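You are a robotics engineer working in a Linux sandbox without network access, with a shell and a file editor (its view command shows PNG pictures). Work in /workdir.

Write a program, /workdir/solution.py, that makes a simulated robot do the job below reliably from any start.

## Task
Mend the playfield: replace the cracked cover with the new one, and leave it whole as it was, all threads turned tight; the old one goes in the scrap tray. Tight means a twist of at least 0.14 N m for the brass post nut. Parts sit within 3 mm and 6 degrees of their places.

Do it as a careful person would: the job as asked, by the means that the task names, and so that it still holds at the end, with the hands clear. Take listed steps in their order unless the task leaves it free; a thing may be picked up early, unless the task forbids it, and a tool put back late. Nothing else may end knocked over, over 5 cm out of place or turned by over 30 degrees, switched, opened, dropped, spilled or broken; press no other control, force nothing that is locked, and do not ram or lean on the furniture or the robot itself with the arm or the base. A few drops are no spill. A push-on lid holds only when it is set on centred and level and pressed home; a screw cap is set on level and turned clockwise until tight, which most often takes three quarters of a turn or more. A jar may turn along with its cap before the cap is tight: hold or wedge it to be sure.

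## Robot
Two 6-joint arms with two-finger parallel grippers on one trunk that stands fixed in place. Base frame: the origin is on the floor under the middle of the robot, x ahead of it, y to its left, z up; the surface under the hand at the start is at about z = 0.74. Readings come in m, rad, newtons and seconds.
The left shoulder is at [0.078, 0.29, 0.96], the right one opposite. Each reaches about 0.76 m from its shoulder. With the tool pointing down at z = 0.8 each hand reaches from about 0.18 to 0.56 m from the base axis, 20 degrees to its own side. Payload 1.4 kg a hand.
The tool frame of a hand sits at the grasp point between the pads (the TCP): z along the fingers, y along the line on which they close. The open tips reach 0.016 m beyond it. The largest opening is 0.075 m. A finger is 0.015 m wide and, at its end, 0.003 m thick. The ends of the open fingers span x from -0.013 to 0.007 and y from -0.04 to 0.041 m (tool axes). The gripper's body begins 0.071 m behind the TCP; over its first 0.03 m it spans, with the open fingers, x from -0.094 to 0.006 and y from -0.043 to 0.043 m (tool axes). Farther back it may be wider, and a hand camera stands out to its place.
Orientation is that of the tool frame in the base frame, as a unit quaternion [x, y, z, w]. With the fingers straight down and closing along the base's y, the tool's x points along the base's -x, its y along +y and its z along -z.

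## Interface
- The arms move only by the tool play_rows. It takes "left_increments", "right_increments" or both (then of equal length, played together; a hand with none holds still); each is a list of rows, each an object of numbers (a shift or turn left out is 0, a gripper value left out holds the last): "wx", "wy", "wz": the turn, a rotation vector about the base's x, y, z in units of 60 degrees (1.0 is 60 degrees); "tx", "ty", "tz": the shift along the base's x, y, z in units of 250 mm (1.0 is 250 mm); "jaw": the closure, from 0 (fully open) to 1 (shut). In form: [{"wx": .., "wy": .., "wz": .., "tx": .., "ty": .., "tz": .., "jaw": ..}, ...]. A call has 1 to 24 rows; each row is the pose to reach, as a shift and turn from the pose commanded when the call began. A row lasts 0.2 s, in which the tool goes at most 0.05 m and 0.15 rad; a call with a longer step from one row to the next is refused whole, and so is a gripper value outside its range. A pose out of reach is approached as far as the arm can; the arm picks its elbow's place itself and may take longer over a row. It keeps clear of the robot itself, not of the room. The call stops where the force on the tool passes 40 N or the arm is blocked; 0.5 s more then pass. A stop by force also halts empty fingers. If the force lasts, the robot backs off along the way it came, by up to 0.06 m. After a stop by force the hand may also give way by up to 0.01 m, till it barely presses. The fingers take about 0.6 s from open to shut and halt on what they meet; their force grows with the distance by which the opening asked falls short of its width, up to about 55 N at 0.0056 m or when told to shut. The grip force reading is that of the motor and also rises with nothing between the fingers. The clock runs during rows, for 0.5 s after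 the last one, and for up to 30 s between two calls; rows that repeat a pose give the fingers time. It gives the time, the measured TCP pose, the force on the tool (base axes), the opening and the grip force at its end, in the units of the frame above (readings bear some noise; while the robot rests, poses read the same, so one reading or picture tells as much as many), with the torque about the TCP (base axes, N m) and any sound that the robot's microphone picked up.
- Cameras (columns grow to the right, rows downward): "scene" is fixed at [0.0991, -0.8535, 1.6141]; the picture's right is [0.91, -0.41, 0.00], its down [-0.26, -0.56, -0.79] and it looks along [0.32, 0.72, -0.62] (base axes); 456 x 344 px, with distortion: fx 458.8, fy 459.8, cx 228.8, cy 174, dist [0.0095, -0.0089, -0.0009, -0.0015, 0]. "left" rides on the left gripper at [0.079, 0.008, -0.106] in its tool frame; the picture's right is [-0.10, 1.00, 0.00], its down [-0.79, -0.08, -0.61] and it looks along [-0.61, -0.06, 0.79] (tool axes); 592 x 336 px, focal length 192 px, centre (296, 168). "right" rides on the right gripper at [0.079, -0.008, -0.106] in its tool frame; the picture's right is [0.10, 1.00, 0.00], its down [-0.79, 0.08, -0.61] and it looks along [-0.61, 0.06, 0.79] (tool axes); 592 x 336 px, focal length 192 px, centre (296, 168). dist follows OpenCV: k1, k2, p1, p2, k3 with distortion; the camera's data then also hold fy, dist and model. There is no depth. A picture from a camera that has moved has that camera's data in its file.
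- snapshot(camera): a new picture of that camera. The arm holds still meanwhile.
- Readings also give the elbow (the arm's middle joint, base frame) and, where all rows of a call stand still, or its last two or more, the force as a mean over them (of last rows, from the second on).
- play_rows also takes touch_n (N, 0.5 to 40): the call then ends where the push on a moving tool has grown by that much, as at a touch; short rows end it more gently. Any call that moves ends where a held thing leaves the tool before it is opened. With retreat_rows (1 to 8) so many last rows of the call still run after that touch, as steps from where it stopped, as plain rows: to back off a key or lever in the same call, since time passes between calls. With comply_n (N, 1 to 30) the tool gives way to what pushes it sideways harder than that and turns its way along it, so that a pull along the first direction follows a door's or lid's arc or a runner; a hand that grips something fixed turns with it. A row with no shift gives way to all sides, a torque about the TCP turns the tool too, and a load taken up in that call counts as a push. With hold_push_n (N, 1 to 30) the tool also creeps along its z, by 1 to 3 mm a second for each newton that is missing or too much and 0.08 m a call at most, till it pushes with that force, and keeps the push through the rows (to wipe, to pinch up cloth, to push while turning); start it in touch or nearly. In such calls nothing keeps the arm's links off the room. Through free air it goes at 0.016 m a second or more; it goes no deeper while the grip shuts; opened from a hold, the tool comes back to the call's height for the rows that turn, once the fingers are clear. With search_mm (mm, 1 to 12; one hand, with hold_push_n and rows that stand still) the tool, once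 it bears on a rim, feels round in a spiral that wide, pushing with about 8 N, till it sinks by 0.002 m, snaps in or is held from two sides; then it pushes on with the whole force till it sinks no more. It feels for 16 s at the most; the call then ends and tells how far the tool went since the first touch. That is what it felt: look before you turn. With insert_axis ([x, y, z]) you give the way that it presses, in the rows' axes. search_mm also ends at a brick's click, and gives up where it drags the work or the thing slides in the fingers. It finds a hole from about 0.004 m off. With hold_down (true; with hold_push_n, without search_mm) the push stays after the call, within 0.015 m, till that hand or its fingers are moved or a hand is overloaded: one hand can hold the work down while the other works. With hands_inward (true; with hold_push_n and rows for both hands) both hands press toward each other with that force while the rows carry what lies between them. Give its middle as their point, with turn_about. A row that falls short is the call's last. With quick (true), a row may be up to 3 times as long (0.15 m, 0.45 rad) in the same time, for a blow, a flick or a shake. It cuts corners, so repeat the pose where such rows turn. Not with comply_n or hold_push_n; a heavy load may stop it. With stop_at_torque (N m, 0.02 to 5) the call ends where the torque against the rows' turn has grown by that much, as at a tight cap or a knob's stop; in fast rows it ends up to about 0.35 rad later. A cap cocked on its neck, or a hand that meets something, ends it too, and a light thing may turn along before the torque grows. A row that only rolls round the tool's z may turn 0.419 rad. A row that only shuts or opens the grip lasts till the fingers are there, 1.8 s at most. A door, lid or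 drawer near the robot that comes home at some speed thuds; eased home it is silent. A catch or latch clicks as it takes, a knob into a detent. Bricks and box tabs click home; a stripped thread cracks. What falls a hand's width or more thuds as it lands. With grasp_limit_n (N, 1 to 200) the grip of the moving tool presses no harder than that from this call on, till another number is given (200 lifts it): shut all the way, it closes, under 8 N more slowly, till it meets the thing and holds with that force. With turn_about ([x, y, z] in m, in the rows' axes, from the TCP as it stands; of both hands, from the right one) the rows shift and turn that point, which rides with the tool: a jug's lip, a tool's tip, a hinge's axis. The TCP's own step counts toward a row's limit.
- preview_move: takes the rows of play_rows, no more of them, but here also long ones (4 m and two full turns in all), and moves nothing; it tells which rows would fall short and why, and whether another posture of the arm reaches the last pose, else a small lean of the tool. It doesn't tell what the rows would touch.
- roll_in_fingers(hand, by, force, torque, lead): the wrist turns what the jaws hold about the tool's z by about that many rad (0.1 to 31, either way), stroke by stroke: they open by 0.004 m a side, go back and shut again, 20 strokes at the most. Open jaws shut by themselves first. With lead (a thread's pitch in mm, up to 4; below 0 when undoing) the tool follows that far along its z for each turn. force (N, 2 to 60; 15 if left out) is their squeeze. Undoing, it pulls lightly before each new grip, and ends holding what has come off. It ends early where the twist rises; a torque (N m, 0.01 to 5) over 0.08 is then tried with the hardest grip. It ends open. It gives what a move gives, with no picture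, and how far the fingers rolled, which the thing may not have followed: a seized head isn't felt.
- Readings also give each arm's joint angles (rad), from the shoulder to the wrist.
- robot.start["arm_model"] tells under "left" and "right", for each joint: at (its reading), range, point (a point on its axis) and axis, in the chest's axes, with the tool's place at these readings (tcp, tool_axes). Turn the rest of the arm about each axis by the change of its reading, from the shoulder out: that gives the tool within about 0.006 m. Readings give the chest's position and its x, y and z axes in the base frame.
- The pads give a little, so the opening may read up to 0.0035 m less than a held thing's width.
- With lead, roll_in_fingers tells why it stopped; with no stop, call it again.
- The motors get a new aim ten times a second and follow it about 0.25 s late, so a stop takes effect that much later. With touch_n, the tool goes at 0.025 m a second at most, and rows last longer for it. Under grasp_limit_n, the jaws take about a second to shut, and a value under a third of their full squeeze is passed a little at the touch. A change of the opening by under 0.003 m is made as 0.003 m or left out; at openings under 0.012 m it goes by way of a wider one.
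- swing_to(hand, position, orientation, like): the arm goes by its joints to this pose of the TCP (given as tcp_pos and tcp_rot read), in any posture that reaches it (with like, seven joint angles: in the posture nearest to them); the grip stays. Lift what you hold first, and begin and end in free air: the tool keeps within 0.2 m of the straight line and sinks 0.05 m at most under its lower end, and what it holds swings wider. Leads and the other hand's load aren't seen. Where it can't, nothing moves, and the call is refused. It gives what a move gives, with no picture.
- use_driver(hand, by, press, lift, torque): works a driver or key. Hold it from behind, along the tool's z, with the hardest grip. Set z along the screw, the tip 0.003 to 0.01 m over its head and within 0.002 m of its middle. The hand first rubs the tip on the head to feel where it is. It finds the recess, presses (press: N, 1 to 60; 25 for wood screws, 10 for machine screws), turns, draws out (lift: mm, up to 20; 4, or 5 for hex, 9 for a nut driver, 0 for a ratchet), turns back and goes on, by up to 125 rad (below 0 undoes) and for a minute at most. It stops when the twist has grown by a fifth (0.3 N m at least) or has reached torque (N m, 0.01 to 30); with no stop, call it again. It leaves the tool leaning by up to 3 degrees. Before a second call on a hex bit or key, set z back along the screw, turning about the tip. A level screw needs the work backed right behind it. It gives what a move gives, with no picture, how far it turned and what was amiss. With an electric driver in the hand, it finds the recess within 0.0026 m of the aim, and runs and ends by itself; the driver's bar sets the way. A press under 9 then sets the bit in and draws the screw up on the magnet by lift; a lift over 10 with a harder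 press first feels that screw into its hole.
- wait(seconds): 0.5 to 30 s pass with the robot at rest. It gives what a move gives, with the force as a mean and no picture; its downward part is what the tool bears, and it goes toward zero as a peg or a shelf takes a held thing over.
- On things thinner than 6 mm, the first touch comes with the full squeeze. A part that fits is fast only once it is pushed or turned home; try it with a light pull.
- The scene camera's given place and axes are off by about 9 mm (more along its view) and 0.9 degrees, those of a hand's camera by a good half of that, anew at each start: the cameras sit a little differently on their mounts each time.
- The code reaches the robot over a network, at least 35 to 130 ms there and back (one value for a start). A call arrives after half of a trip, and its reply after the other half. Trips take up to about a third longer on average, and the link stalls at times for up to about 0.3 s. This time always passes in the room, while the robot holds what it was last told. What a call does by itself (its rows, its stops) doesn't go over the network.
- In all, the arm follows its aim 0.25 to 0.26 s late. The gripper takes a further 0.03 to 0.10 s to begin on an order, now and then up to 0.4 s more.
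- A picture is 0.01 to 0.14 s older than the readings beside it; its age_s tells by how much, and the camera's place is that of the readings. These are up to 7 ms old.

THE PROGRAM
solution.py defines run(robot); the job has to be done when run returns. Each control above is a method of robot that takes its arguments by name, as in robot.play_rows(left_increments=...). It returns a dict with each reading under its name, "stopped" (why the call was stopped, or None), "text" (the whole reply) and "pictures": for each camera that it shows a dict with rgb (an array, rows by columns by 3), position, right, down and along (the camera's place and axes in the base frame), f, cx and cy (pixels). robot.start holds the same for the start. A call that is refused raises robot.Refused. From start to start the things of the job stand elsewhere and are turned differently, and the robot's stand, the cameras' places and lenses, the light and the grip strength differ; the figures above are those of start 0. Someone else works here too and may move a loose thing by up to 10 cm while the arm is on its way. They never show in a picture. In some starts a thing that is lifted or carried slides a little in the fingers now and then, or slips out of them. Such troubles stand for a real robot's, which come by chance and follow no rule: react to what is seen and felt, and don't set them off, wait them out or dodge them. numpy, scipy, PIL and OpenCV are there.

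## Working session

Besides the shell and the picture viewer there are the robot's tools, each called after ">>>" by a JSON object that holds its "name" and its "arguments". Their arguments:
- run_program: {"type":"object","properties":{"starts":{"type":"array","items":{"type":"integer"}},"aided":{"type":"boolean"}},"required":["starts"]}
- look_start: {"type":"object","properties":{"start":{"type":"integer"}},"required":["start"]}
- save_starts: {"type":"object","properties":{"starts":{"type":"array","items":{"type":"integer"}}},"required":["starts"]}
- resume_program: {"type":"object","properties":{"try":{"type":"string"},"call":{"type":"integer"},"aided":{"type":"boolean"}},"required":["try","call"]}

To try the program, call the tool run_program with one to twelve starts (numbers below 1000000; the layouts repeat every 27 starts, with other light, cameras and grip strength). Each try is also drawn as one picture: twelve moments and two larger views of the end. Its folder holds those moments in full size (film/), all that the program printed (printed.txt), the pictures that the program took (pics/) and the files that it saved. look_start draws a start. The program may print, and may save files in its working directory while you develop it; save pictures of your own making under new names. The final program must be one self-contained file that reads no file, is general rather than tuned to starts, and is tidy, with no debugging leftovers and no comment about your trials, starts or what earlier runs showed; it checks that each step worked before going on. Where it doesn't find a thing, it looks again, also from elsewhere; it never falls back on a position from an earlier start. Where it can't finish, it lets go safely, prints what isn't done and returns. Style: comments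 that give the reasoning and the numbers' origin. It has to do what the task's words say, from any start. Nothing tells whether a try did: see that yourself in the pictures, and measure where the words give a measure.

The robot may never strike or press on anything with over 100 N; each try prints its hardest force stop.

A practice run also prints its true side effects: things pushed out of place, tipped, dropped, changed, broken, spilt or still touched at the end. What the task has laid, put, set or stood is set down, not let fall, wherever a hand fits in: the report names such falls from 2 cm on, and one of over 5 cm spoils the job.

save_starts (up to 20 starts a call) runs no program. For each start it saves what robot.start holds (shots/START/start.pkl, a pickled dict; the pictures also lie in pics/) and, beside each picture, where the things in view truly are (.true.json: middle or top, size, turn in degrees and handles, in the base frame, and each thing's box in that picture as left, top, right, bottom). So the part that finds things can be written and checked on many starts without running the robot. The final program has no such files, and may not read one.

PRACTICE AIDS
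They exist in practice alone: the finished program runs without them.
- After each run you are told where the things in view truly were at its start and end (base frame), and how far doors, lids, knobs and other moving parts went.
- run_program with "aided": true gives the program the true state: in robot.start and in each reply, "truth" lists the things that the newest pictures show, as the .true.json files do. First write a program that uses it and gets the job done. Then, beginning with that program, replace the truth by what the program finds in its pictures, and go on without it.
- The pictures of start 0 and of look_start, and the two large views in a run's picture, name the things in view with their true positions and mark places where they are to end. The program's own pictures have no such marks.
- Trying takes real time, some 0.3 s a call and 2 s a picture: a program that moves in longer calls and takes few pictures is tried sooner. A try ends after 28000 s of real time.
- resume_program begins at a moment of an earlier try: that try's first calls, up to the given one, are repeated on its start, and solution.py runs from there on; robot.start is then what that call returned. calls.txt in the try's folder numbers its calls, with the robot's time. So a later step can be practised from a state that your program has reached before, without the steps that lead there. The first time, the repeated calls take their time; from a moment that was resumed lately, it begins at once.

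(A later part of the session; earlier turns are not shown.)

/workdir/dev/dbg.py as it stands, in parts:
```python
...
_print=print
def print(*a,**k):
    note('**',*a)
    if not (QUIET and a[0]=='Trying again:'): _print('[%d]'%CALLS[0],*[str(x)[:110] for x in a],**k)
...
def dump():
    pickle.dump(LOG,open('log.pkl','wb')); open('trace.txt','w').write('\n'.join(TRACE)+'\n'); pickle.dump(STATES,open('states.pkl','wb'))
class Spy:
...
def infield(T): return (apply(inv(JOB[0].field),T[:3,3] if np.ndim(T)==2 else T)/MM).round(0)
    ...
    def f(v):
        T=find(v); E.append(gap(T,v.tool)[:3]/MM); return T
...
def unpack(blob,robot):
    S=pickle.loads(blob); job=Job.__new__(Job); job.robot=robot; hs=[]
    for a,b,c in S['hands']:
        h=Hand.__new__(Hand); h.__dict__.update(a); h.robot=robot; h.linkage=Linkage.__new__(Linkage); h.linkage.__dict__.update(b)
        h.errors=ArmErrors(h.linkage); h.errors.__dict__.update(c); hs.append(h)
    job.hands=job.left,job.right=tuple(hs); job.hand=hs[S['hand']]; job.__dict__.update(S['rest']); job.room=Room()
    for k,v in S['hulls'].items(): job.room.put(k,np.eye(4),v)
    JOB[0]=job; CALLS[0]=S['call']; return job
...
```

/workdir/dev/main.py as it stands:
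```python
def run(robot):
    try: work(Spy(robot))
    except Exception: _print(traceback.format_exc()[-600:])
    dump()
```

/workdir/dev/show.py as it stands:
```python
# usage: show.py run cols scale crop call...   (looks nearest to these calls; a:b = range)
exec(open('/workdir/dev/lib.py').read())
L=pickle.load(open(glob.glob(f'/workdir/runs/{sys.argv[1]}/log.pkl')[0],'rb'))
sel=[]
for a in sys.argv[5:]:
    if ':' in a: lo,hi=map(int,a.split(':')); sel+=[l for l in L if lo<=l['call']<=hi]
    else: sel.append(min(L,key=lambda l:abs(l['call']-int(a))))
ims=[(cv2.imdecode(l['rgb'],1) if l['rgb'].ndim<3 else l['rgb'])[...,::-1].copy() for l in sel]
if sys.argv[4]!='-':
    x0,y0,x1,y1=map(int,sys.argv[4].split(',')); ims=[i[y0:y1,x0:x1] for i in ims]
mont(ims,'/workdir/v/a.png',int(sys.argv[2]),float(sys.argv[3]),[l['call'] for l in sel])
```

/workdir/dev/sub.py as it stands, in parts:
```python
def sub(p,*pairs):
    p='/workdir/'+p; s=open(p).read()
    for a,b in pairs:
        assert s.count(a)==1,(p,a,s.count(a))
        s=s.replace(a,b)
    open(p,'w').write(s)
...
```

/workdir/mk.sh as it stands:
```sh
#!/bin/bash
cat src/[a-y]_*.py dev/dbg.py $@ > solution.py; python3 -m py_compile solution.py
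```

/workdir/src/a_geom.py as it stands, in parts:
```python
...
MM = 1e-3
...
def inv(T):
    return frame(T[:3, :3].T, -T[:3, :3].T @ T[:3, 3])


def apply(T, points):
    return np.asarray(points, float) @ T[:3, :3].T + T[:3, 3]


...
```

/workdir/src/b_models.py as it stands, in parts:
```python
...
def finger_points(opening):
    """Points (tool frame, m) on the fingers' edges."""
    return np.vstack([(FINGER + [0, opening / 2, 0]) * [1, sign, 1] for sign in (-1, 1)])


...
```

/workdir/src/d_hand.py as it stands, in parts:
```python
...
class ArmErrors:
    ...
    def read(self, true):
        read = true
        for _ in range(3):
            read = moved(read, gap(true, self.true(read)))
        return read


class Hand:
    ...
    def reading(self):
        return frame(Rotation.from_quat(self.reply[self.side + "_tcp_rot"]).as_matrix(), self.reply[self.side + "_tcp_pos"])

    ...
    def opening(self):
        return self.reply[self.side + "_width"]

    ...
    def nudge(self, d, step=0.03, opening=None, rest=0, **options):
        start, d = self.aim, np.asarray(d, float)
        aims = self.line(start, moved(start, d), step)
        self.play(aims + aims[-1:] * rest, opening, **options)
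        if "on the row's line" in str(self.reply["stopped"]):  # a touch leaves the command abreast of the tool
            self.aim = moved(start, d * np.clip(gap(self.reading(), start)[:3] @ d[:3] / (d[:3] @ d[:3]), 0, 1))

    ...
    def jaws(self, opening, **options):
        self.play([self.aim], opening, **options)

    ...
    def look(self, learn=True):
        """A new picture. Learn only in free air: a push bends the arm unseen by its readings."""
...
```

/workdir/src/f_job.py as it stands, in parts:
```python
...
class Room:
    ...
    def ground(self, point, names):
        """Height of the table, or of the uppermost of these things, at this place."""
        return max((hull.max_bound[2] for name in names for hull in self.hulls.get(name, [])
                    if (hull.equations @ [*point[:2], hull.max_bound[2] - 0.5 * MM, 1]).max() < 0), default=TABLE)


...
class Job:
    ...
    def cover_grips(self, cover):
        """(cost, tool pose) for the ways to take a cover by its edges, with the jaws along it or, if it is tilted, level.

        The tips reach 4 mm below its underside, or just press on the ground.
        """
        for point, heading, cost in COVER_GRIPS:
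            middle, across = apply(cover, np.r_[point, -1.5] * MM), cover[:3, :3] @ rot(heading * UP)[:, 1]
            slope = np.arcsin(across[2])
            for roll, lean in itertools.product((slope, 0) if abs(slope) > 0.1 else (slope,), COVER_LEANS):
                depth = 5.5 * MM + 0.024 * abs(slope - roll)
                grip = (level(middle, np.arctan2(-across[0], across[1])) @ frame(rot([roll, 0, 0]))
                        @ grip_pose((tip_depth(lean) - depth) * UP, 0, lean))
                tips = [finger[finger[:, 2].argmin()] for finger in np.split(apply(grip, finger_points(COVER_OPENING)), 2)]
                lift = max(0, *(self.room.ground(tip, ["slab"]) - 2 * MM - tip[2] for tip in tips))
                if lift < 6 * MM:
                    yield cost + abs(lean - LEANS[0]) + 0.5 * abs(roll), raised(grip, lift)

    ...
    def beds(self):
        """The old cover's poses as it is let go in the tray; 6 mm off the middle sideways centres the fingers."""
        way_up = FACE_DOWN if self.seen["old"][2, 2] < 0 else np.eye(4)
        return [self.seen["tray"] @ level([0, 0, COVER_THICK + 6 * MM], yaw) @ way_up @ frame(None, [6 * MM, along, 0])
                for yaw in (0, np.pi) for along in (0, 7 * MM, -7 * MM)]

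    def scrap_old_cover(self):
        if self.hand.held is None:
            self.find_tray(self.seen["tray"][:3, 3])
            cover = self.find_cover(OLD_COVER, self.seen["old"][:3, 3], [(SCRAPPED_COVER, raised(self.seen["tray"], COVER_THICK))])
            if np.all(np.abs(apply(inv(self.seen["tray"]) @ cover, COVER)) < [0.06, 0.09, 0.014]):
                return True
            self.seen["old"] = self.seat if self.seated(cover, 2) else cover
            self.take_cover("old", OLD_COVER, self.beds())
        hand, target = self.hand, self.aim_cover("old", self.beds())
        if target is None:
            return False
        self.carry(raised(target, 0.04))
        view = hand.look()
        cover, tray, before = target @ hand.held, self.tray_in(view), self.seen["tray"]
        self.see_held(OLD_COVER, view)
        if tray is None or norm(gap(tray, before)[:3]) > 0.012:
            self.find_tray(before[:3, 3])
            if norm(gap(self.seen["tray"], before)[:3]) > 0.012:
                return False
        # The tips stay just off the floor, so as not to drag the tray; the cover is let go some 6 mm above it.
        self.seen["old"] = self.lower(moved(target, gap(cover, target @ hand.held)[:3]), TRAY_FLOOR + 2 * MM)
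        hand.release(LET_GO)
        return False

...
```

View /workdir/v/a.png

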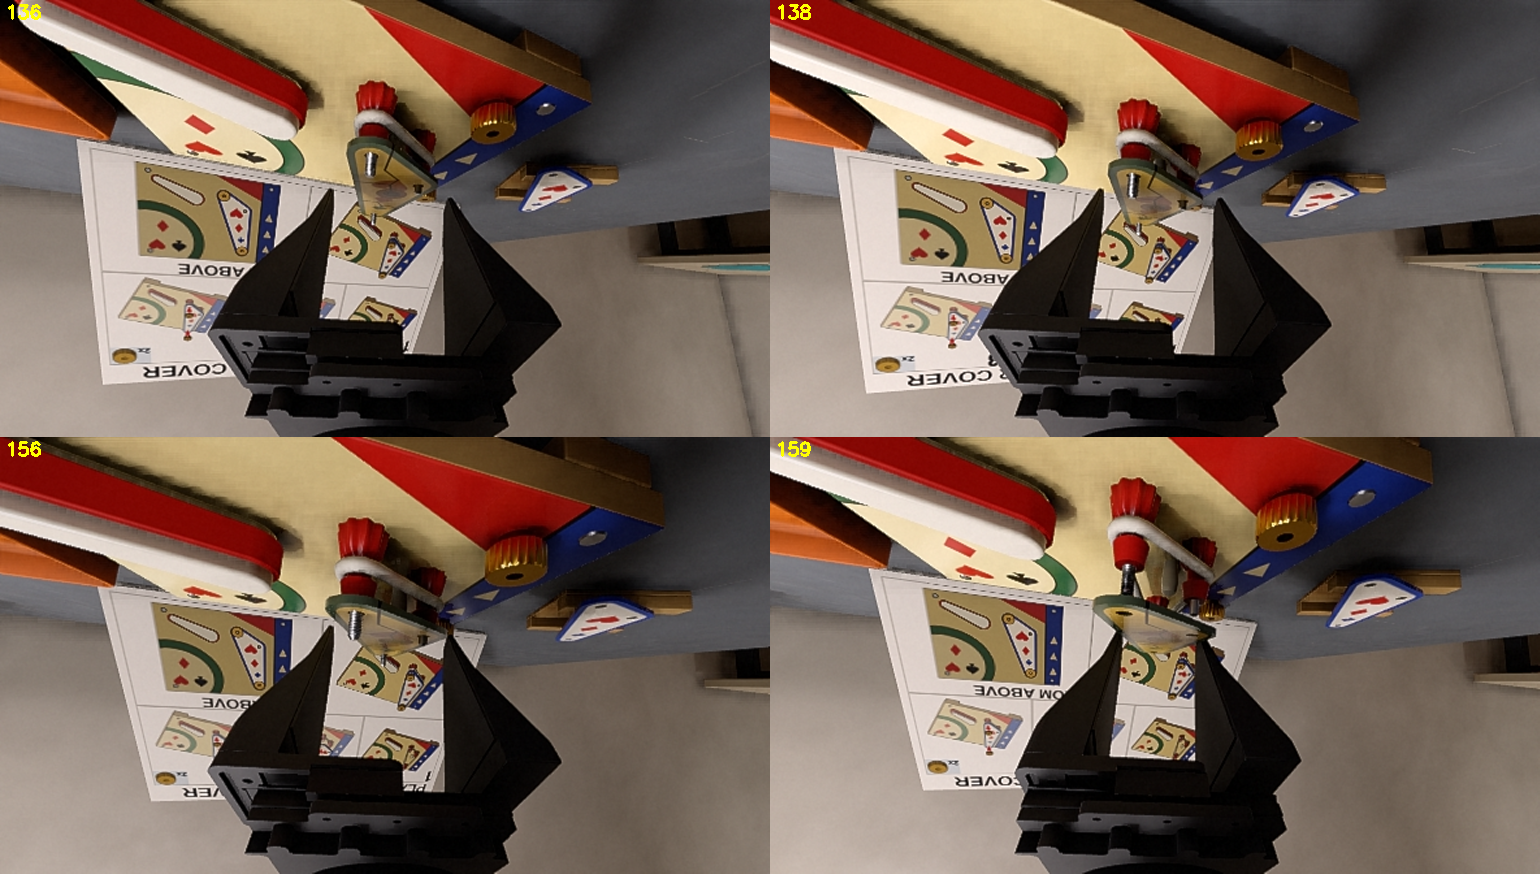

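```bash
cd /workdir && grep -B4 "missed a cover" runs/*/trace.txt | grep -v "no anchor" | cut -c1-170 | head -60; echo; grep -h "take_cover right" runs/01[5-9]*/trace.txt runs/02*/trace.txt | awk '{print $6}' | sort -n | uniq -c | tr '\n' ';'; ls runs/024_start253/pics | head -5; ls runs/024_start253/film
```

```text
runs/022_start241/trace.txt-[246 t636] >> scrap_old_cover
runs/022_start241/trace.txt-[250 t646]    tray (array([199.,   0., -24.]), 0)
runs/022_start241/trace.txt-[253 t655]    found [61.0, 6.0, 2.0] -40 0 true [([61.0, 5.0, 2.0], -41, 0)]
runs/022_start241/trace.txt-[261 t677]    approach [ -2.2  -1.9 -39.5] [ -1.   -2.2 -14.2] [-0.9 -1.7 -2.8] [-0.9 -1.8 -2.7]
runs/022_start241/trace.txt:[262 t681] ** Trying again: the fingers missed a cover
--
runs/022_start246/trace.txt-[142 t376] ** Trying again: the left hand lost what it held
runs/022_start246/trace.txt-[144 t379] >> fit_new_cover
runs/022_start246/trace.txt-[146 t381]    found [-144.0, 33.0, -21.0] -72 0 true [([-144.0, 34.0, -23.0], -73, 0)]
runs/022_start246/trace.txt-[154 t401]    approach [ -2.9   0.4 -41.9] [  0.9   0.3 -13.5] [ 0.7 -0.3 -5.9] [ 0.7 -0.3 -5.7]
runs/022_start246/trace.txt:[155 t406] ** Trying again: the fingers missed a cover
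runs/022_start246/trace.txt-[157 t410] >> fit_new_cover
runs/022_start246/trace.txt-[159 t413]    found [-146.0, 28.0, -21.0] -65 0 true [([-146.0, 29.0, -23.0], -66, 0)]
runs/022_start246/trace.txt-[167 t435]    approach [ -1.6   2.2 -41.6] [  1.1  -0.7 -12.9] [ 0.8 -0.7 -5.5] [ 0.8 -0.8 -5.4]
runs/022_start246/trace.txt:[168 t440] ** Trying again: the fingers missed a cover
--
runs/024_start253/trace.txt-[124 t296] >> scrap_old_cover
runs/024_start253/trace.txt-[127 t305]    tray (array([199.,   1., -24.]), 0)
runs/024_start253/trace.txt-[130 t313]    found [-35.0, 6.0, 31.0] -78 1 true [([-35.0, 6.0, 30.0], -78, 0)]
runs/024_start253/trace.txt-[138 t339]    approach [ -0.3   4.1 -35.6] [  0.3   1.2 -11.2] [ 0.9 -1.7 -1.2]
runs/024_start253/trace.txt:[139 t344] ** Trying again: the fingers missed a cover

      3 10;      1 13;      3 15;      1 19;      1 24;     13 25;      1 30;      1 31;      1 32;      1 34;      2 35;      2 36;      1 37;      2 40;      1 45;000_left.json
000_left.png
000_right.json
000_right.png
000_scene.json
00_0s.png
01_50s.png
02_74s.png
03_115s.png
04_151s.png
05_215s.png
06_271s.png
07_398s.png
08_508s.png
09_719s.png
10_843s.png
11_947s.png
```

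```bash
cd /workdir && cat > dev/e14.py <<'E'
# resume 024 at 138: how deep must the tips go to catch the seated cover?
def exp(robot):
    S=pickle.load(open('/workdir/runs/024_start253/states.pkl','rb')); job=unpack(S[124],robot)
    h=job.hand=job.right
    h.jaws(0.066) if False else None
    r=robot.wait(seconds=.5); h.reply=r; h.aim=h.reading()
    for k in range(6):
        v=h.look(learn=False); tips=apply(inv(job.field)@v.tool,finger_points(.066))
        h.jaws(0,grasp_limit_n=20); w=h.opening(); v2=h.look(learn=False)
        print(k,'tips z',[round(f[:,2].min()*1e3,1) for f in np.split(tips,2)],infield(v.tool),'w',w,infield(v2.tool),h.reply['text'][-60:].replace('\n',' ') if k==0 else '')
        h.jaws(.066); h.nudge([0,0,-.0015],rest=1)
def run(robot):
    try: exp(Spy(robot))
    except Exception: _print(traceback.format_exc()[-350:])
    dump()
E
./mk.sh dev/e14.py; grep -l "states.pkl" dev/e*.py; grep -n "states.pkl" dev/e*.py | head -5
```

```text
dev/e14.py
dev/e14.py:3:    S=pickle.load(open('/workdir/runs/024_start253/states.pkl','rb')); job=unpack(S[124],robot)
```

>>> {"name": "resume_program", "arguments": {"try": "024_start253", "call": 138, "aided": true}}

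```text
start 253: the program ran to its end; ended at 370 s after 31 calls; force stops 0; side effects: none; picture: runs/025_start253/film.png
truly, at the start (base frame, m): new cover middle [0.518, 0.351, 0.755], turned -56.0 degrees; brass post nut middle [0.579, 0.19, 0.803], turned -78.0 degrees; brass post nut middle [0.48, 0.133, 0.803], turned -78.0 degrees; cracked cover middle [0.529, 0.162, 0.794], turned -78.0 degrees; scrap top [0.571, -0.07, 0.744], turned -78.0 degrees; cover rest middle [0.509, 0.353, 0.747], turned -56.0 degrees; scrap tray middle [0.571, -0.07, 0.752], turned -78.0 degrees
truly, at the end (base frame, m): new cover middle [0.518, 0.351, 0.755], turned -56.0 degrees; brass post nut middle [0.556, 0.229, 0.772], turned -26.0 degrees; brass post nut middle [0.454, 0.183, 0.772], turned -150.0 degrees; cracked cover middle [0.529, 0.163, 0.794], turned -78.0 degrees; scrap top [0.571, -0.07, 0.744], turned -78.0 degrees; cover rest middle [0.509, 0.353, 0.747], turned -56.0 degrees; scrap tray middle [0.571, -0.07, 0.752], turned -78.0 degrees; playfield leaflet middle [0.769, 0.175, 0.873], turned -78.0 degrees
[128] 0 tips z [np.float64(26.4), np.float64(26.5)] [-40. -24.  42.] w 0.0 [-43. -21.  48.] st axes: [[1.0, 0.0, 0.0], [0.0, 1.0, 0.0], [0.0, 0.0, 1.0]]
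[133] 1 tips z [np.float64(30.5), np.float64(30.5)] [-40. -20.  46.] w 0.0 [-42. -19.  47.] 
[138] 2 tips z [np.float64(30.3), np.float64(30.5)] [-42. -20.  46.] w 0.0485 [-40. -22.  44.] 
[143] 3 tips z [np.float64(27.0), np.float64(27.0)] [-41. -22.  43.] w 0.0483 [-41. -21.  44.] 
[148] 4 tips z [np.float64(23.6), np.float64(23.6)] [-40. -22.  40.] w 0.0488 [-40. -23.  37.] 
[153] 5 tips z [np.float64(23.8), np.float64(23.9)] [-42. -21.  40.] w 0.0485 [-41. -21.  39.]
```

```bash
cd /workdir && python3 dev/show.py 024_start253 2 1.3 - 199 201 204 211
```

```text
(no output)
```

View /workdir/v/a.png

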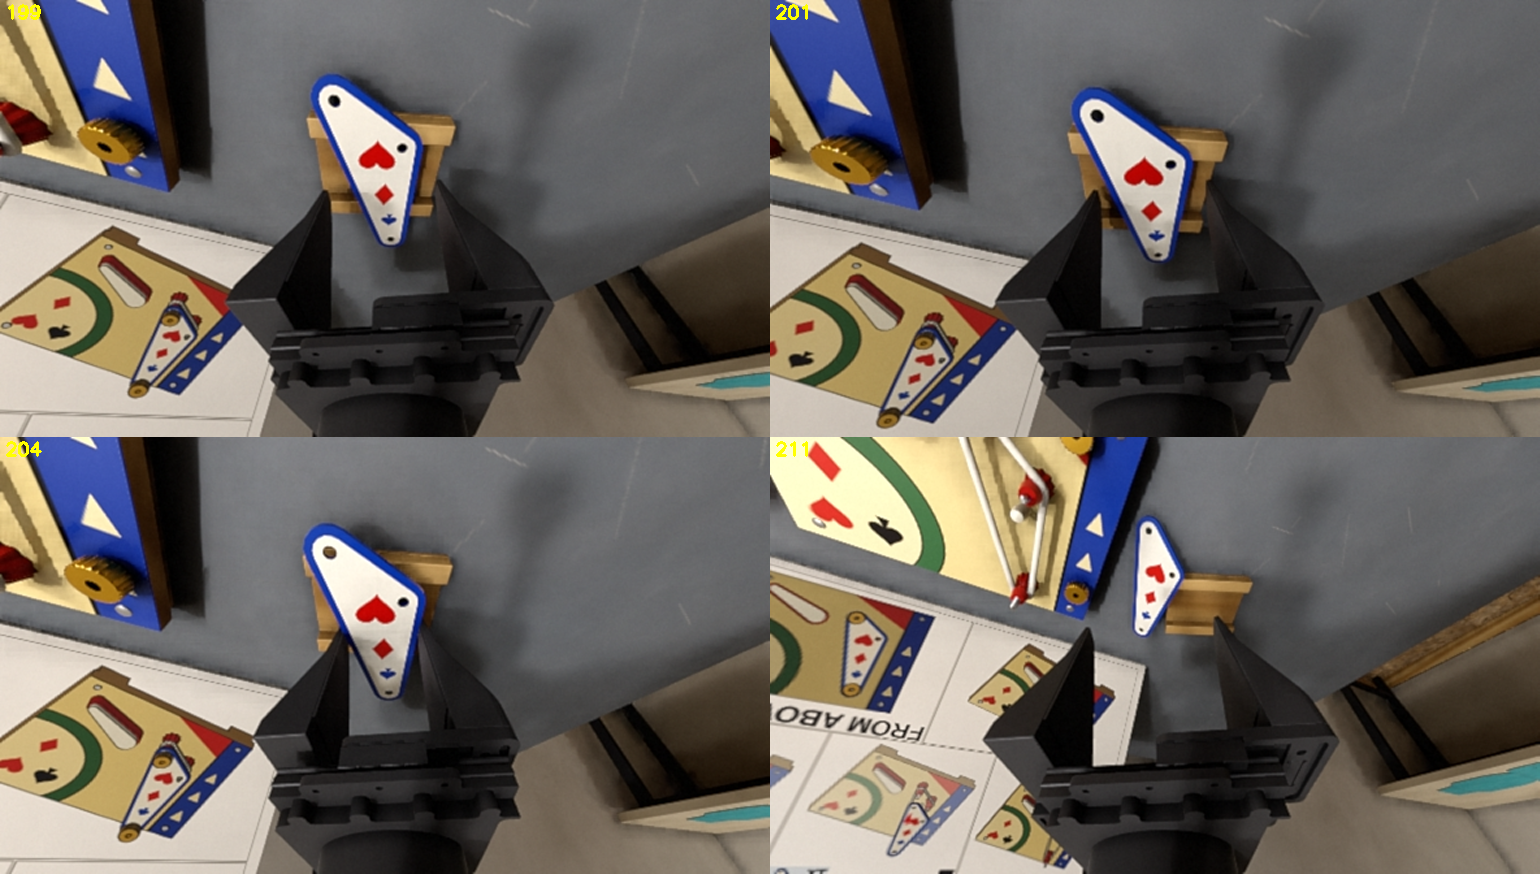

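```bash
cd /workdir && cat dev/sub.py && python3 - <<'E'
exec(open('dev/sub.py').read())
f='src/f_job.py'
s=open(f).read()
for a,b in [("The tips reach 4 mm below its underside, or just press on the ground.","The tips reach 5.5 mm below its underside, or just press on the ground; with under 3 mm they can ride up over it."),
("depth = 5.5 * MM + 0.024","depth = 7 * MM + 0.024"),("if lift < 6 * MM:","if lift < 7.5 * MM:"),
("COVER_THICK + 6 * MM], yaw)","COVER_THICK + 7.5 * MM], yaw)"),("let go some 6 mm above it","let go some 7 mm above it")]:
    assert s.count(a)==1,a
    s=s.replace(a,b)
open(f,'w').write(s)
E
cat > dev/unused.py <<'E'
import ast,sys,re,collections
src=open(sys.argv[1]).read(); T=ast.parse(src)
defs=[]
for n in ast.walk(T):
    if isinstance(n,(ast.FunctionDef,ast.ClassDef)): defs.append(n.name)
for n in T.body:
    if isinstance(n,ast.Assign):
        for t in n.targets: defs+=[x.id for x in ast.walk(t) if isinstance(x,ast.Name)]
    if isinstance(n,(ast.Import,ast.ImportFrom)): defs+=[(a.asname or a.name) for a in n.names]
use=collections.Counter()
for n in ast.walk(T):
    if isinstance(n,ast.Name) and isinstance(n.ctx,ast.Load): use[n.id]+=1
    if isinstance(n,ast.Attribute) and isinstance(n.ctx,ast.Load): use[n.attr]+=1
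print('unused:',[d for d in defs if not use[d] and not d.startswith('__')])
st={n.attr for n in ast.walk(T) if isinstance(n,ast.Attribute) and isinstance(n.ctx,ast.Store)}
print('attrs never read:',[a for a in st if not use[a]])
for f in ast.walk(T):
    if isinstance(f,ast.FunctionDef):
        L={n.id for n in ast.walk(f) if isinstance(n,ast.Name) and isinstance(n.ctx,ast.Load)}
        S={n.id for n in ast.walk(f) if isinstance(n,ast.Name) and isinstance(n.ctx,ast.Store)}|{a.arg for a in f.args.args}
        u=[x for x in S-L if x not in('_','self')]
        if u: print(f.name,u)
print('long lines',[(i+1,len(l)) for i,l in enumerate(src.split('\n')) if len(l)>130])
E
cat src/[a-y]_*.py > /tmp/all.py; python3 dev/unused.py /tmp/all.py; ./mk.sh dev/main.py
```

```text
def sub(p,*pairs):
    p='/workdir/'+p; s=open(p).read()
    for a,b in pairs:
        assert s.count(a)==1,(p,a,s.count(a))
        s=s.replace(a,b)
    open(p,'w').write(s)
def between(p,a,b,new):
    p='/workdir/'+p; s=open(p).read(); i=s.index(a); j=s.index(b,i) if b else len(s)
    open(p,'w').write(s[:i]+new+s[j:])
unused: ['work', 'force']
attrs never read: []
long lines [(350, 139), (727, 132), (1307, 136), (1519, 131), (1642, 136), (1688, 132), (1773, 131)]
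```

>>> {"name": "run_program", "arguments": {"starts": [300,307,310,321,297,298,303,304,313,305,308,309], "aided": true}}

```text
start 300: the program ran to its end; ended at 751 s after 320 calls; force stops 0; side effects: none; picture: runs/026_start300/film.png
truly, at the start (base frame, m): new cover middle [0.491, 0.381, 0.755], turned -66.0 degrees; brass post nut middle [0.543, 0.226, 0.803], turned -78.0 degrees; brass post nut middle [0.445, 0.169, 0.803], turned -78.0 degrees; cracked cover middle [0.494, 0.197, 0.794], turned -78.0 degrees; scrap top [0.535, -0.034, 0.744], turned -78.0 degrees; cover rest middle [0.482, 0.384, 0.747], turned -66.0 degrees; scrap tray middle [0.535, -0.034, 0.752], turned -78.0 degrees; playfield leaflet middle [0.734, 0.211, 0.873], turned -78.0 degrees
truly, at the end (base frame, m): new cover middle [0.494, 0.197, 0.794], turned -78.0 degrees; brass post nut middle [0.543, 0.226, 0.803], turned -46.0 degrees; brass post nut middle [0.445, 0.169, 0.803], turned -67.0 degrees; cracked cover middle [0.536, -0.039, 0.745], turned -78.0 degrees; scrap top [0.535, -0.034, 0.744], turned -78.0 degrees; cover rest middle [0.482, 0.384, 0.747], turned -66.0 degrees; long shooter spring middle [0.573, -0.292, 0.784], turned -78.0 degrees; short barrel spring middle [0.583, -0.341, 0.759], turned -78.0 degrees; shooter rod middle [0.621, -0.527, 0.841], turned -78.0 degrees; spring peg block middle [0.583, -0.341, 0.75], turned -78.0 degrees

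start 307: the program ran to its end; ended at 826 s after 371 calls; force stops 0; side effects: none; picture: runs/026_start307/film.png
truly, at the start (base frame, m): new cover middle [0.518, 0.351, 0.755], turned -56.0 degrees; brass post nut middle [0.579, 0.19, 0.803], turned -78.0 degrees; brass post nut middle [0.48, 0.133, 0.803], turned -78.0 degrees; cracked cover middle [0.529, 0.162, 0.794], turned -78.0 degrees; scrap top [0.571, -0.07, 0.744], turned -78.0 degrees; cover rest middle [0.509, 0.353, 0.747], turned -56.0 degrees; scrap tray middle [0.571, -0.07, 0.752], turned -78.0 degrees
truly, at the end (base frame, m): new cover middle [0.53, 0.161, 0.794], turned -79.0 degrees; brass post nut middle [0.579, 0.19, 0.803], turned -29.0 degrees; brass post nut middle [0.48, 0.133, 0.803], turned -69.0 degrees; cracked cover middle [0.572, -0.074, 0.745], turned -79.0 degrees; scrap top [0.571, -0.07, 0.744], turned -78.0 degrees; cover rest middle [0.509, 0.353, 0.747], turned -56.0 degrees; long shooter spring middle [0.608, -0.327, 0.784], turned -78.0 degrees; spring peg block middle [0.618, -0.376, 0.75], turned -78.0 degrees; shooter rod middle [0.656, -0.563, 0.841], turned -78.0 degrees

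start 310: the program ran to its end; ended at 816 s after 386 calls; force stops 0; side effects: none; picture: runs/026_start310/film.png
truly, at the start (base frame, m): new cover middle [0.489, 0.161, 0.755], turned -62.0 degrees; brass post nut middle [0.543, 0.013, 0.803], turned -78.0 degrees; brass post nut middle [0.445, -0.044, 0.803], turned -78.0 degrees; cracked cover middle [0.494, -0.015, 0.794], turned -78.0 degrees; scrap top [0.535, -0.247, 0.744], turned -78.0 degrees; cover rest middle [0.48, 0.163, 0.747], turned -62.0 degrees; scrap tray middle [0.535, -0.247, 0.752], turned -78.0 degrees
truly, at the end (base frame, m): new cover middle [0.495, -0.016, 0.794], turned -79.0 degrees; brass post nut middle [0.543, 0.013, 0.803], turned 39.0 degrees; brass post nut middle [0.445, -0.044, 0.803], turned -30.0 degrees; cracked cover middle [0.537, -0.251, 0.745], turned -78.0 degrees; scrap top [0.535, -0.247, 0.744], turned -78.0 degrees; long shooter spring middle [0.573, -0.504, 0.784], turned -78.0 degrees; short barrel spring middle [0.583, -0.553, 0.759], turned -78.0 degrees; spring peg block middle [0.583, -0.553, 0.75], turned -78.0 degrees; brass shooter collar middle [0.593, -0.602, 0.755], turned -78.0 degrees; scrap tray middle [0.535, -0.247, 0.752], turned -78.0 degrees; cover rest middle [0.48, 0.163, 0.747], turned -62.0 degrees
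[186] Trying again: the new cover does not go over the studs

start 321: the program ran to its end; ended at 750 s after 330 calls; force stops 0; side effects: none; picture: runs/026_start321/film.png
truly, at the start (base frame, m): new cover middle [0.249, 0.313, 0.755], turned -70.0 degrees; brass post nut middle [0.472, 0.226, 0.803], turned -78.0 degrees; brass post nut middle [0.374, 0.169, 0.803], turned -78.0 degrees; cracked cover middle [0.423, 0.197, 0.794], turned -78.0 degrees; scrap top [0.465, -0.034, 0.744], turned -78.0 degrees; cover rest middle [0.24, 0.316, 0.747], turned -70.0 degrees; scrap tray middle [0.465, -0.034, 0.752], turned -78.0 degrees; playfield leaflet middle [0.663, 0.211, 0.873], turned -78.0 degrees; long shooter spring middle [0.502, -0.292, 0.784], turned -78.0 degrees
truly, at the end (base frame, m): new cover middle [0.423, 0.196, 0.794], turned -78.0 degrees; brass post nut middle [0.472, 0.226, 0.803], turned -56.0 degrees; brass post nut middle [0.374, 0.169, 0.803], turned -51.0 degrees; cracked cover middle [0.462, -0.038, 0.745], turned -78.0 degrees; scrap top [0.465, -0.035, 0.744], turned -79.0 degrees; cover rest middle [0.24, 0.316, 0.747], turned -70.0 degrees; shooter rod middle [0.55, -0.527, 0.841], turned -78.0 degrees; brass shooter collar middle [0.522, -0.39, 0.755], turned -78.0 degrees; short barrel spring middle [0.512, -0.341, 0.759], turned -78.0 degrees; long shooter spring middle [0.502, -0.292, 0.784], turned -78.0 degrees; spring peg block middle [0.512, -0.341, 0.75], turned -78.0 degrees; shooter housing middle [0.581, -0.674, 0.762], turned -78.0 degrees

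start 297: the program ran to its end; ended at 797 s after 353 calls; force stops 0; side effects: none; picture: runs/026_start297/film.png
truly, at the start (base frame, m): new cover middle [0.388, 0.198, 0.755], turned -79.0 degrees; brass post nut middle [0.543, 0.084, 0.803], turned -78.0 degrees; brass post nut middle [0.445, 0.027, 0.803], turned -78.0 degrees; cracked cover middle [0.494, 0.056, 0.794], turned -78.0 degrees; scrap top [0.535, -0.176, 0.744], turned -78.0 degrees; cover rest middle [0.38, 0.202, 0.747], turned -79.0 degrees; scrap tray middle [0.535, -0.176, 0.752], turned -78.0 degrees
truly, at the end (base frame, m): new cover middle [0.494, 0.056, 0.794], turned -78.0 degrees; brass post nut middle [0.543, 0.084, 0.803], turned -32.0 degrees; brass post nut middle [0.445, 0.027, 0.803], turned -64.0 degrees; cracked cover middle [0.537, -0.18, 0.745], turned -79.0 degrees; scrap top [0.535, -0.176, 0.744], turned -78.0 degrees; long shooter spring middle [0.573, -0.434, 0.784], turned -78.0 degrees; short barrel spring middle [0.583, -0.482, 0.759], turned -78.0 degrees; cover rest middle [0.38, 0.202, 0.747], turned -79.0 degrees; spring peg block middle [0.583, -0.482, 0.75], turned -78.0 degrees; brass shooter collar middle [0.593, -0.531, 0.755], turned -78.0 degrees; scrap tray middle [0.535, -0.176, 0.752], turned -78.0 degrees; shooter rod middle [0.621, -0.669, 0.841], turned -78.0 degrees

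start 298: the program ran to its end; ended at 626 s after 358 calls; force stops 1, the hardest at 41 N; side effects: none; picture: runs/026_start298/film.png
truly, at the start (base frame, m): new cover middle [0.487, 0.285, 0.755], turned -48.0 degrees; brass post nut middle [0.508, 0.119, 0.803], turned -78.0 degrees; brass post nut middle [0.409, 0.062, 0.803], turned -78.0 degrees; cracked cover middle [0.459, 0.091, 0.794], turned -78.0 degrees; scrap top [0.5, -0.14, 0.744], turned -78.0 degrees; cover rest middle [0.478, 0.284, 0.747], turned -48.0 degrees; scrap tray middle [0.5, -0.14, 0.752], turned -78.0 degrees; playfield leaflet middle [0.698, 0.104, 0.873], turned -78.0 degrees
truly, at the end (base frame, m): new cover middle [0.487, 0.285, 0.755], turned -48.0 degrees; brass post nut middle [0.508, 0.119, 0.806], turned -116.0 degrees; brass post nut middle [0.384, 0.111, 0.772], turned -143.0 degrees; cracked cover middle [0.458, 0.092, 0.794], turned -78.0 degrees; scrap top [0.5, -0.14, 0.744], turned -78.0 degrees; long shooter spring middle [0.538, -0.398, 0.784], turned -78.0 degrees; cover rest middle [0.478, 0.284, 0.747], turned -48.0 degrees; short barrel spring middle [0.548, -0.447, 0.759], turned -78.0 degrees; spring peg block middle [0.548, -0.447, 0.75], turned -78.0 degrees; brass shooter collar middle [0.558, -0.496, 0.755], turned -78.0 degrees; shooter rod middle [0.586, -0.633, 0.841], turned -78.0 degrees; scrap tray middle [0.5, -0.14, 0.752], turned -78.0 degrees
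[92] Trying again: a place is out of the left arm's reach
[109] Trying again: the left arm stopped: stopped in row 2 (left hand): the force on the tool passed its limit at 41 N (the readin
[211] Trying again: a nut was not found
[233] Trying again: the fingers lost the nut on its stud
[255] Trying again: the fingers lost the nut on its stud
[275] Trying again: the fingers lost the nut on its stud
[297] Trying again: the fingers lost the nut on its stud
[317] Trying again: the fingers lost the nut on its stud
[337] Trying again: the fingers lost the nut on its stud
[357] Trying again: the fingers lost the nut on its stud
[357] Not done: take off the far nut, scrap the old cover, fit the new cover, put on the far nut, put on the near nut

start 303: the program ran to its end; ended at 741 s after 323 calls; force stops 0; side effects: none; picture: runs/026_start303/film.png
truly, at the start (base frame, m): new cover middle [0.381, 0.187, 0.755], turned -101.0 degrees; brass post nut middle [0.508, 0.049, 0.803], turned -78.0 degrees; brass post nut middle [0.409, -0.008, 0.803], turned -78.0 degrees; cracked cover middle [0.459, 0.02, 0.794], turned -78.0 degrees; scrap top [0.5, -0.211, 0.744], turned -78.0 degrees; cover rest middle [0.375, 0.195, 0.747], turned -101.0 degrees; scrap tray middle [0.5, -0.211, 0.752], turned -78.0 degrees; playfield leaflet middle [0.698, 0.034, 0.873], turned -78.0 degrees
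truly, at the end (base frame, m): new cover middle [0.458, 0.02, 0.794], turned -78.0 degrees; brass post nut middle [0.409, -0.008, 0.803], turned -62.0 degrees; cracked cover middle [0.501, -0.216, 0.745], turned -78.0 degrees; scrap top [0.5, -0.211, 0.744], turned -78.0 degrees; long shooter spring middle [0.538, -0.469, 0.784], turned -78.0 degrees; short barrel spring middle [0.548, -0.518, 0.759], turned -78.0 degrees; spring peg block middle [0.548, -0.518, 0.75], turned -78.0 degrees; cover rest middle [0.375, 0.195, 0.747], turned -101.0 degrees; brass shooter collar middle [0.558, -0.567, 0.755], turned -78.0 degrees; scrap tray middle [0.5, -0.211, 0.752], turned -78.0 degrees; shooter rod middle [0.586, -0.704, 0.841], turned -78.0 degrees

start 304: the program ran to its end; ended at 793 s after 330 calls; force stops 0; side effects: none; picture: runs/026_start304/film.png
truly, at the start (base frame, m): new cover middle [0.328, 0.283, 0.755], turned -71.0 degrees; brass post nut middle [0.508, 0.19, 0.803], turned -78.0 degrees; brass post nut middle [0.409, 0.133, 0.803], turned -78.0 degrees; cracked cover middle [0.459, 0.162, 0.794], turned -78.0 degrees; scrap top [0.5, -0.07, 0.744], turned -78.0 degrees; cover rest middle [0.32, 0.287, 0.747], turned -71.0 degrees; scrap tray middle [0.5, -0.07, 0.752], turned -78.0 degrees
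truly, at the end (base frame, m): new cover middle [0.458, 0.161, 0.794], turned -78.0 degrees; brass post nut middle [0.409, 0.133, 0.803], turned -64.0 degrees; cracked cover middle [0.493, -0.075, 0.745], turned -78.0 degrees; scrap top [0.5, -0.07, 0.744], turned -78.0 degrees; cover rest middle [0.32, 0.287, 0.747], turned -71.0 degrees; long shooter spring middle [0.538, -0.327, 0.784], turned -78.0 degrees; short barrel spring middle [0.548, -0.376, 0.759], turned -78.0 degrees; spring peg block middle [0.548, -0.376, 0.75], turned -78.0 degrees; shooter rod middle [0.586, -0.563, 0.841], turned -78.0 degrees

start 313: the program ran to its end; ended at 852 s after 392 calls; force stops 0; side effects: none; picture: runs/026_start313/film.png
truly, at the start (base frame, m): new cover middle [0.474, 0.173, 0.755], turned -115.0 degrees; brass post nut middle [0.543, 0.013, 0.803], turned -78.0 degrees; brass post nut middle [0.445, -0.044, 0.803], turned -78.0 degrees; cracked cover middle [0.494, -0.015, 0.794], turned -78.0 degrees; scrap top [0.535, -0.247, 0.744], turned -78.0 degrees; cover rest middle [0.47, 0.181, 0.747], turned -115.0 degrees; scrap tray middle [0.535, -0.247, 0.752], turned -78.0 degrees
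truly, at the end (base frame, m): new cover middle [0.494, -0.016, 0.794], turned -78.0 degrees; brass post nut middle [0.543, 0.013, 0.803], turned -53.0 degrees; brass post nut middle [0.445, -0.044, 0.803], turned -29.0 degrees; cracked cover middle [0.538, -0.251, 0.745], turned -78.0 degrees; scrap top [0.535, -0.247, 0.744], turned -78.0 degrees; long shooter spring middle [0.573, -0.504, 0.784], turned -78.0 degrees; short barrel spring middle [0.583, -0.553, 0.759], turned -78.0 degrees; cover rest middle [0.47, 0.181, 0.747], turned -115.0 degrees; spring peg block middle [0.583, -0.553, 0.75], turned -78.0 degrees; brass shooter collar middle [0.593, -0.602, 0.755], turned -78.0 degrees; scrap tray middle [0.535, -0.247, 0.752], turned -78.0 degrees

start 305: the program ran to its end; ended at 786 s after 338 calls; force stops 0; side effects: none; picture: runs/026_start305/film.png
truly, at the start (base frame, m): new cover middle [0.318, 0.298, 0.755], turned -89.0 degrees; brass post nut middle [0.508, 0.19, 0.803], turned -78.0 degrees; brass post nut middle [0.409, 0.133, 0.803], turned -78.0 degrees; cracked cover middle [0.459, 0.162, 0.794], turned -78.0 degrees; scrap top [0.5, -0.07, 0.744], turned -78.0 degrees; cover rest middle [0.311, 0.304, 0.747], turned -89.0 degrees; scrap tray middle [0.5, -0.07, 0.752], turned -78.0 degrees; playfield leaflet middle [0.698, 0.175, 0.873], turned -78.0 degrees
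truly, at the end (base frame, m): new cover middle [0.459, 0.161, 0.794], turned -78.0 degrees; brass post nut middle [0.508, 0.19, 0.803], turned -58.0 degrees; brass post nut middle [0.409, 0.133, 0.803], turned -70.0 degrees; cracked cover middle [0.496, -0.078, 0.745], turned -78.0 degrees; scrap top [0.5, -0.07, 0.744], turned -78.0 degrees; cover rest middle [0.311, 0.304, 0.747], turned -89.0 degrees; long shooter spring middle [0.538, -0.327, 0.784], turned -78.0 degrees; spring peg block middle [0.548, -0.376, 0.75], turned -78.0 degrees; shooter rod middle [0.586, -0.563, 0.841], turned -78.0 degrees
[139] Trying again: a cover is not where it was

start 308: the program ran to its end; ended at 741 s after 316 calls; force stops 0; side effects: none; picture: runs/026_start308/film.png
truly, at the start (base frame, m): new cover middle [0.294, 0.141, 0.755], turned -39.0 degrees; brass post nut middle [0.508, 0.049, 0.803], turned -78.0 degrees; brass post nut middle [0.409, -0.008, 0.803], turned -78.0 degrees; cracked cover middle [0.459, 0.02, 0.794], turned -78.0 degrees; scrap top [0.5, -0.211, 0.744], turned -78.0 degrees; cover rest middle [0.285, 0.14, 0.747], turned -39.0 degrees; scrap tray middle [0.5, -0.211, 0.752], turned -78.0 degrees; playfield leaflet middle [0.698, 0.034, 0.873], turned -78.0 degrees
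truly, at the end (base frame, m): new cover middle [0.459, 0.02, 0.794], turned -78.0 degrees; brass post nut middle [0.409, -0.008, 0.803], turned -57.0 degrees; cracked cover middle [0.502, -0.216, 0.745], turned -78.0 degrees; scrap top [0.5, -0.211, 0.744], turned -78.0 degrees; short barrel spring middle [0.548, -0.518, 0.759], turned -78.0 degrees; spring peg block middle [0.548, -0.518, 0.75], turned -78.0 degrees; brass shooter collar middle [0.558, -0.567, 0.755], turned -78.0 degrees; cover rest middle [0.285, 0.14, 0.747], turned -39.0 degrees; scrap tray middle [0.5, -0.211, 0.752], turned -78.0 degrees; shooter rod middle [0.586, -0.704, 0.841], turned -78.0 degrees

start 309: the program ran to its end; ended at 777 s after 322 calls; force stops 0; side effects: none; picture: runs/026_start309/film.png
truly, at the start (base frame, m): new cover middle [0.421, 0.263, 0.755], turned -75.0 degrees; brass post nut middle [0.508, 0.119, 0.803], turned -78.0 degrees; brass post nut middle [0.409, 0.062, 0.803], turned -78.0 degrees; cracked cover middle [0.459, 0.091, 0.794], turned -78.0 degrees; scrap top [0.5, -0.14, 0.744], turned -78.0 degrees; cover rest middle [0.412, 0.267, 0.747], turned -75.0 degrees; scrap tray middle [0.5, -0.14, 0.752], turned -78.0 degrees; playfield leaflet middle [0.698, 0.104, 0.873], turned -78.0 degrees
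truly, at the end (base frame, m): new cover middle [0.459, 0.091, 0.794], turned -78.0 degrees; brass post nut middle [0.409, 0.062, 0.803], turned -62.0 degrees; cracked cover middle [0.501, -0.147, 0.745], turned -78.0 degrees; scrap top [0.5, -0.14, 0.744], turned -78.0 degrees; cover rest middle [0.412, 0.267, 0.747], turned -75.0 degrees; short barrel spring middle [0.548, -0.447, 0.759], turned -78.0 degrees; spring peg block middle [0.548, -0.447, 0.75], turned -78.0 degrees; brass shooter collar middle [0.558, -0.496, 0.755], turned -78.0 degrees; shooter rod middle [0.586, -0.633, 0.841], turned -78.0 degrees; scrap tray middle [0.5, -0.14, 0.752], turned -78.0 degrees
```

```bash
cd /workdir; cut -c1-230 runs/026_start298/trace.txt | awk -F'[][ ]' '$2>=60 && $2<=235' | grep -v "no anchor" | head -70; sed -n '70,112p' runs/026_start298/calls.txt | awk '{printf "%s:%s:%s ", $1,$2,substr($4,1,4)}'
```

```text
[61 t166]    signs [[-37.0, 81.0, 9.0], [-70.0, -63.0, 9.0], [-70.0, -63.0, 9.0]] true [([-52.0, 60.0, 39.0], 0), ([-70.0, -63.0, 8.0], 0)]
[65 t173]    inspect [-37.  81.   9.] -> False score -234 true [([-52.0, 60.0, 39.0], 0), ([-70.0, -63.0, 8.0], 0)]
[67 t176]    signs [[-69.0, -63.0, 9.0], [-70.0, -63.0, 9.0], [-69.0, -63.0, 9.0], [-69.0, -63.0, 9.0]] true [([-52.0, 60.0, 39.0], 0), ([-70.0, -63.0, 8.0], 0)]
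[69 t179]    signs [[-56.0, 86.0, 9.0], [-39.0, 4.0, 43.0]] true [([-52.0, 60.0, 39.0], 0), ([-70.0, -63.0, 8.0], 0)]
[75 t187]    inspect [-56.  86.   9.] -> False score -170 true [([-52.0, 60.0, 39.0], 0), ([-70.0, -63.0, 8.0], 0)]
[81 t198]    inspect [-39.   4.  43.] -> False score -76 true [([-52.0, 60.0, 39.0], 0), ([-70.0, -63.0, 8.0], 0)]
[83 t201]    signs [[-69.0, -63.0, 9.0], [-21.0, 80.0, 9.0], [-22.0, 79.0, 10.0], [-69.0, -63.0, 9.0]] true [([-52.0, 60.0, 39.0], 0), ([-70.0, -63.0, 8.0], 0)]
[89 t209]    inspect [-21.  80.   9.] -> ([-53.0, 60.0, 37.0], 180) score 365 true [([-52.0, 60.0, 39.0], 0), ([-70.0, -63.0, 8.0], 0)]
[89 t209]    find_nut [-53.  60.  46.] tilt 180
[90 t213] !! play_rows ['left hand out of reach, approached as far as the arm can: row 5 (row 5: joint 4 at its end (1 is at the shoulder); short']
[91 t215] !! play_rows ["left hand out of reach, approached as far as the arm can: row 5 (row 5: the arm can't take that pose from this posture; "]
[92 t216] !! play_rows ['left hand out of reach, approached as far as the arm can: row 5 (row 5: joint 4 at its end (1 is at the shoulder); short']
[92 t216] ** Trying again: a place is out of the left arm's reach
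[93 t219] !! play_rows ["left hand out of reach, approached as far as the arm can: row 1 (row 1: the arm can't take that pose from this posture; "]
[94 t220] >> take_nut_off 0
[94 t220]    wrench [  10. -122.   78.]
[100 t233]    look_over 0.4mm
[109 t239] !! play_rows ['stops so far: 1, the hardest at 41 N', 'stopped in row 2 (left hand): the force on the tool passed its limit at 41 N (the readings are from after the stop); the']
[109 t239]    approach [18.9 -8.8 -9.6] [ 18.3  -8.2 -10.1] [ 17.8  -7.7 -10.6] [ 17.6  -7.6 -10.6]
[109 t239] ** Trying again: the left arm stopped: stopped in row 2 (left hand): the force on the tool passed its limit at 41 N (the readings are from after the stop); the commanded pose is now the measured one
[111 t241] >> take_nut_off 0
[111 t241]    wrench [  10. -122.   78.]
[118 t256]    look_over None
[120 t259]    signs [[-26.0, 63.0, 9.0], [-69.0, -63.0, 9.0]] true [([-52.0, 60.0, 39.0], 0), ([-70.0, -63.0, 8.0], 0)]
[126 t267]    inspect [-26.  63.   9.] -> False score -123 true [([-52.0, 60.0, 39.0], 0), ([-70.0, -63.0, 8.0], 0)]
[128 t272]    signs [[-27.0, 76.0, 9.0], [-27.0, 76.0, 9.0], [-69.0, -63.0, 9.0]] true [([-52.0, 60.0, 39.0], 0), ([-70.0, -63.0, 8.0], 0)]
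[134 t279]    inspect [-27.  76.   9.] -> False score -201 true [([-52.0, 60.0, 39.0], 0), ([-70.0, -63.0, 8.0], 0)]
[136 t284]    signs [] true [([-52.0, 60.0, 39.0], 0), ([-70.0, -63.0, 8.0], 0)]
[138 t288]    signs [[-68.0, -64.0, 9.0], [-9.0, 66.0, 10.0]] true [([-52.0, 60.0, 39.0], 0), ([-70.0, -63.0, 8.0], 0)]
[140 t290]    signs [[38.0, 112.0, -14.0], [-69.0, -64.0, 9.0]] true [([-52.0, 60.0, 39.0], 0), ([-70.0, -63.0, 8.0], 0)]
[142 t293]    signs [[-55.0, 59.0, 41.0], [-70.0, -63.0, 9.0], [-70.0, -63.0, 9.0]] true [([-52.0, 60.0, 39.0], 0), ([-70.0, -63.0, 8.0], 0)]
[148 t301]    inspect [-55.  59.  41.] -> False score -288 true [([-52.0, 60.0, 39.0], 0), ([-70.0, -63.0, 8.0], 0)]
[150 t306]    signs [] true [([-52.0, 60.0, 39.0], 0), ([-70.0, -63.0, 8.0], 0)]
[153 t315]    signs [] true [([-52.0, 60.0, 39.0], 0), ([-70.0, -63.0, 8.0], 0)]
[156 t323]    signs [[-57.0, 88.0, 9.0], [-39.0, -18.0, 43.0]] true [([-52.0, 60.0, 39.0], 0), ([-70.0, -63.0, 8.0], 0)]
[162 t332]    inspect [-39. -18.  43.] -> False score -74 true [([-52.0, 60.0, 39.0], 0), ([-70.0, -63.0, 8.0], 0)]
[164 t334]    signs [[-70.0, -63.0, 9.0], [-57.0, 133.0, -13.0], [-47.0, -14.0, 43.0], [-47.0, -14.0, 43.0]] true [([-52.0, 60.0, 39.0], 0), ([-70.0, -63.0, 8.0], 0)]
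[166 t337]    signs [[-77.0, 99.0, 11.0], [-35.0, -16.0, 41.0]] true [([-52.0, 60.0, 39.0], 0), ([-70.0, -63.0, 8.0], 0)]
[168 t340]    signs [[-37.0, 84.0, 9.0]] true [([-52.0, 60.0, 39.0], 0), ([-70.0, -63.0, 8.0], 0)]
[170 t343]    signs [[-70.0, -63.0, 9.0], [-19.0, 141.0, -14.0]] true [([-52.0, 60.0, 39.0], 0), ([-70.0, -63.0, 8.0], 0)]
[173 t351]    signs [[-52.0, 59.0, 41.0], [-70.0, -63.0, 9.0], [-35.0, -17.0, 41.0]] true [([-52.0, 60.0, 39.0], 0), ([-70.0, -63.0, 8.0], 0)]
[175 t354]    signs [[-99.0, -52.0, -13.0]] true [([-52.0, 60.0, 39.0], 0), ([-70.0, -63.0, 8.0], 0)]
[177 t356]    signs [] true [([-52.0, 60.0, 39.0], 0), ([-70.0, -63.0, 8.0], 0)]
[179 t360]    signs [] true [([-52.0, 60.0, 39.0], 0), ([-70.0, -63.0, 8.0], 0)]
[183 t371]    signs [[-36.0, 82.0, 9.0], [-70.0, -63.0, 9.0], [-69.0, -63.0, 9.0]] true [([-52.0, 60.0, 39.0], 0), ([-70.0, -63.0, 8.0], 0)]
[185 t373]    signs [[-70.0, -63.0, 9.0]] true [([-52.0, 60.0, 39.0], 0), ([-70.0, -63.0, 8.0], 0)]
[187 t375]    signs [[-57.0, 88.0, 9.0], [-38.0, 4.0, 43.0], [-44.0, 14.0, 41.0]] true [([-52.0, 60.0, 39.0], 0), ([-70.0, -63.0, 8.0], 0)]
[193 t383]    inspect [-38.   4.  43.] -> False score -85 true [([-52.0, 60.0, 39.0], 0), ([-70.0, -63.0, 8.0], 0)]
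[195 t386]    signs [[-69.0, -63.0, 9.0], [-15.0, 83.0, 9.0]] true [([-52.0, 60.0, 39.0], 0), ([-70.0, -63.0, 8.0], 0)]
[197 t389]    signs [[14.0, 137.0, -14.0], [-70.0, -62.0, 9.0]] true [([-52.0, 60.0, 39.0], 0), ([-70.0, -63.0, 8.0], 0)]
[200 t397]    signs [] true [([-52.0, 60.0, 39.0], 0), ([-70.0, -63.0, 8.0], 0)]
[202 t399]    signs [[-43.0, 49.0, 42.0]] true [([-52.0, 60.0, 39.0], 0), ([-70.0, -63.0, 8.0], 0)]
[204 t402]    signs [[-110.0, -54.0, -15.0], [-145.0, 123.0, -13.0], [-75.0, 12.0, 9.0]] true [([-52.0, 60.0, 39.0], 0), ([-70.0, -63.0, 8.0], 0)]
[211 t415]    inspect [-75.  12.   9.] -> False score -12 true [([-52.0, 60.0, 39.0], 0), ([-70.0, -63.0, 8.0], 0)]
[211 t415] ** Trying again: a nut was not found
[213 t419] >> take_nut_off 0
[213 t419]    wrench [  10. -122.   78.]
[219 t431]    look_over 0.6mm
[229 t437]    approach [-2.1 -0.5  5.9] [-2.  -0.6  5.7] [-1.9 -0.7  5.5] [ 1.1 -1.7  2.9] [-0.1  0.4 -1.3]
[233 t449] ** Trying again: the fingers lost the nut on its stud
[235 t451] >> take_nut_off 0
[235 t451]    wrench [  10. -122.   78.]
70:181.7:play 71:181.7:snap 72:184.0:play 73:184.1:snap 74:187.0:play 75:187.0:snap 76:192.8:play 77:192.9:snap 78:195.2:play 79:195.3:snap 80:197.6:play 81:197.6:snap 82:200.7:play 83:200.8:snap 84:204.5:play 85:204.6:snap 86:207.4:play 87:207.5:snap 88:209.0:play 89:209.1:snap 90:213.1:play 91:214.7:play 92:216.3:play 93:219.2:play 94:220.5:play 95:225.5:play 96:225.6:snap 97:229.2:play 98:229.3:snap 99:232.9:play 100:233.0:snap 101:234.4:play 102:234.5:snap 103:235.7:play 104:235.8:snap 105:237.0:play 106:237.1:snap 107:238.3:play 108:238.4:snap 109:239.3:play 110:240.3:play 111:241.4:play 112:247.2:play 
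```

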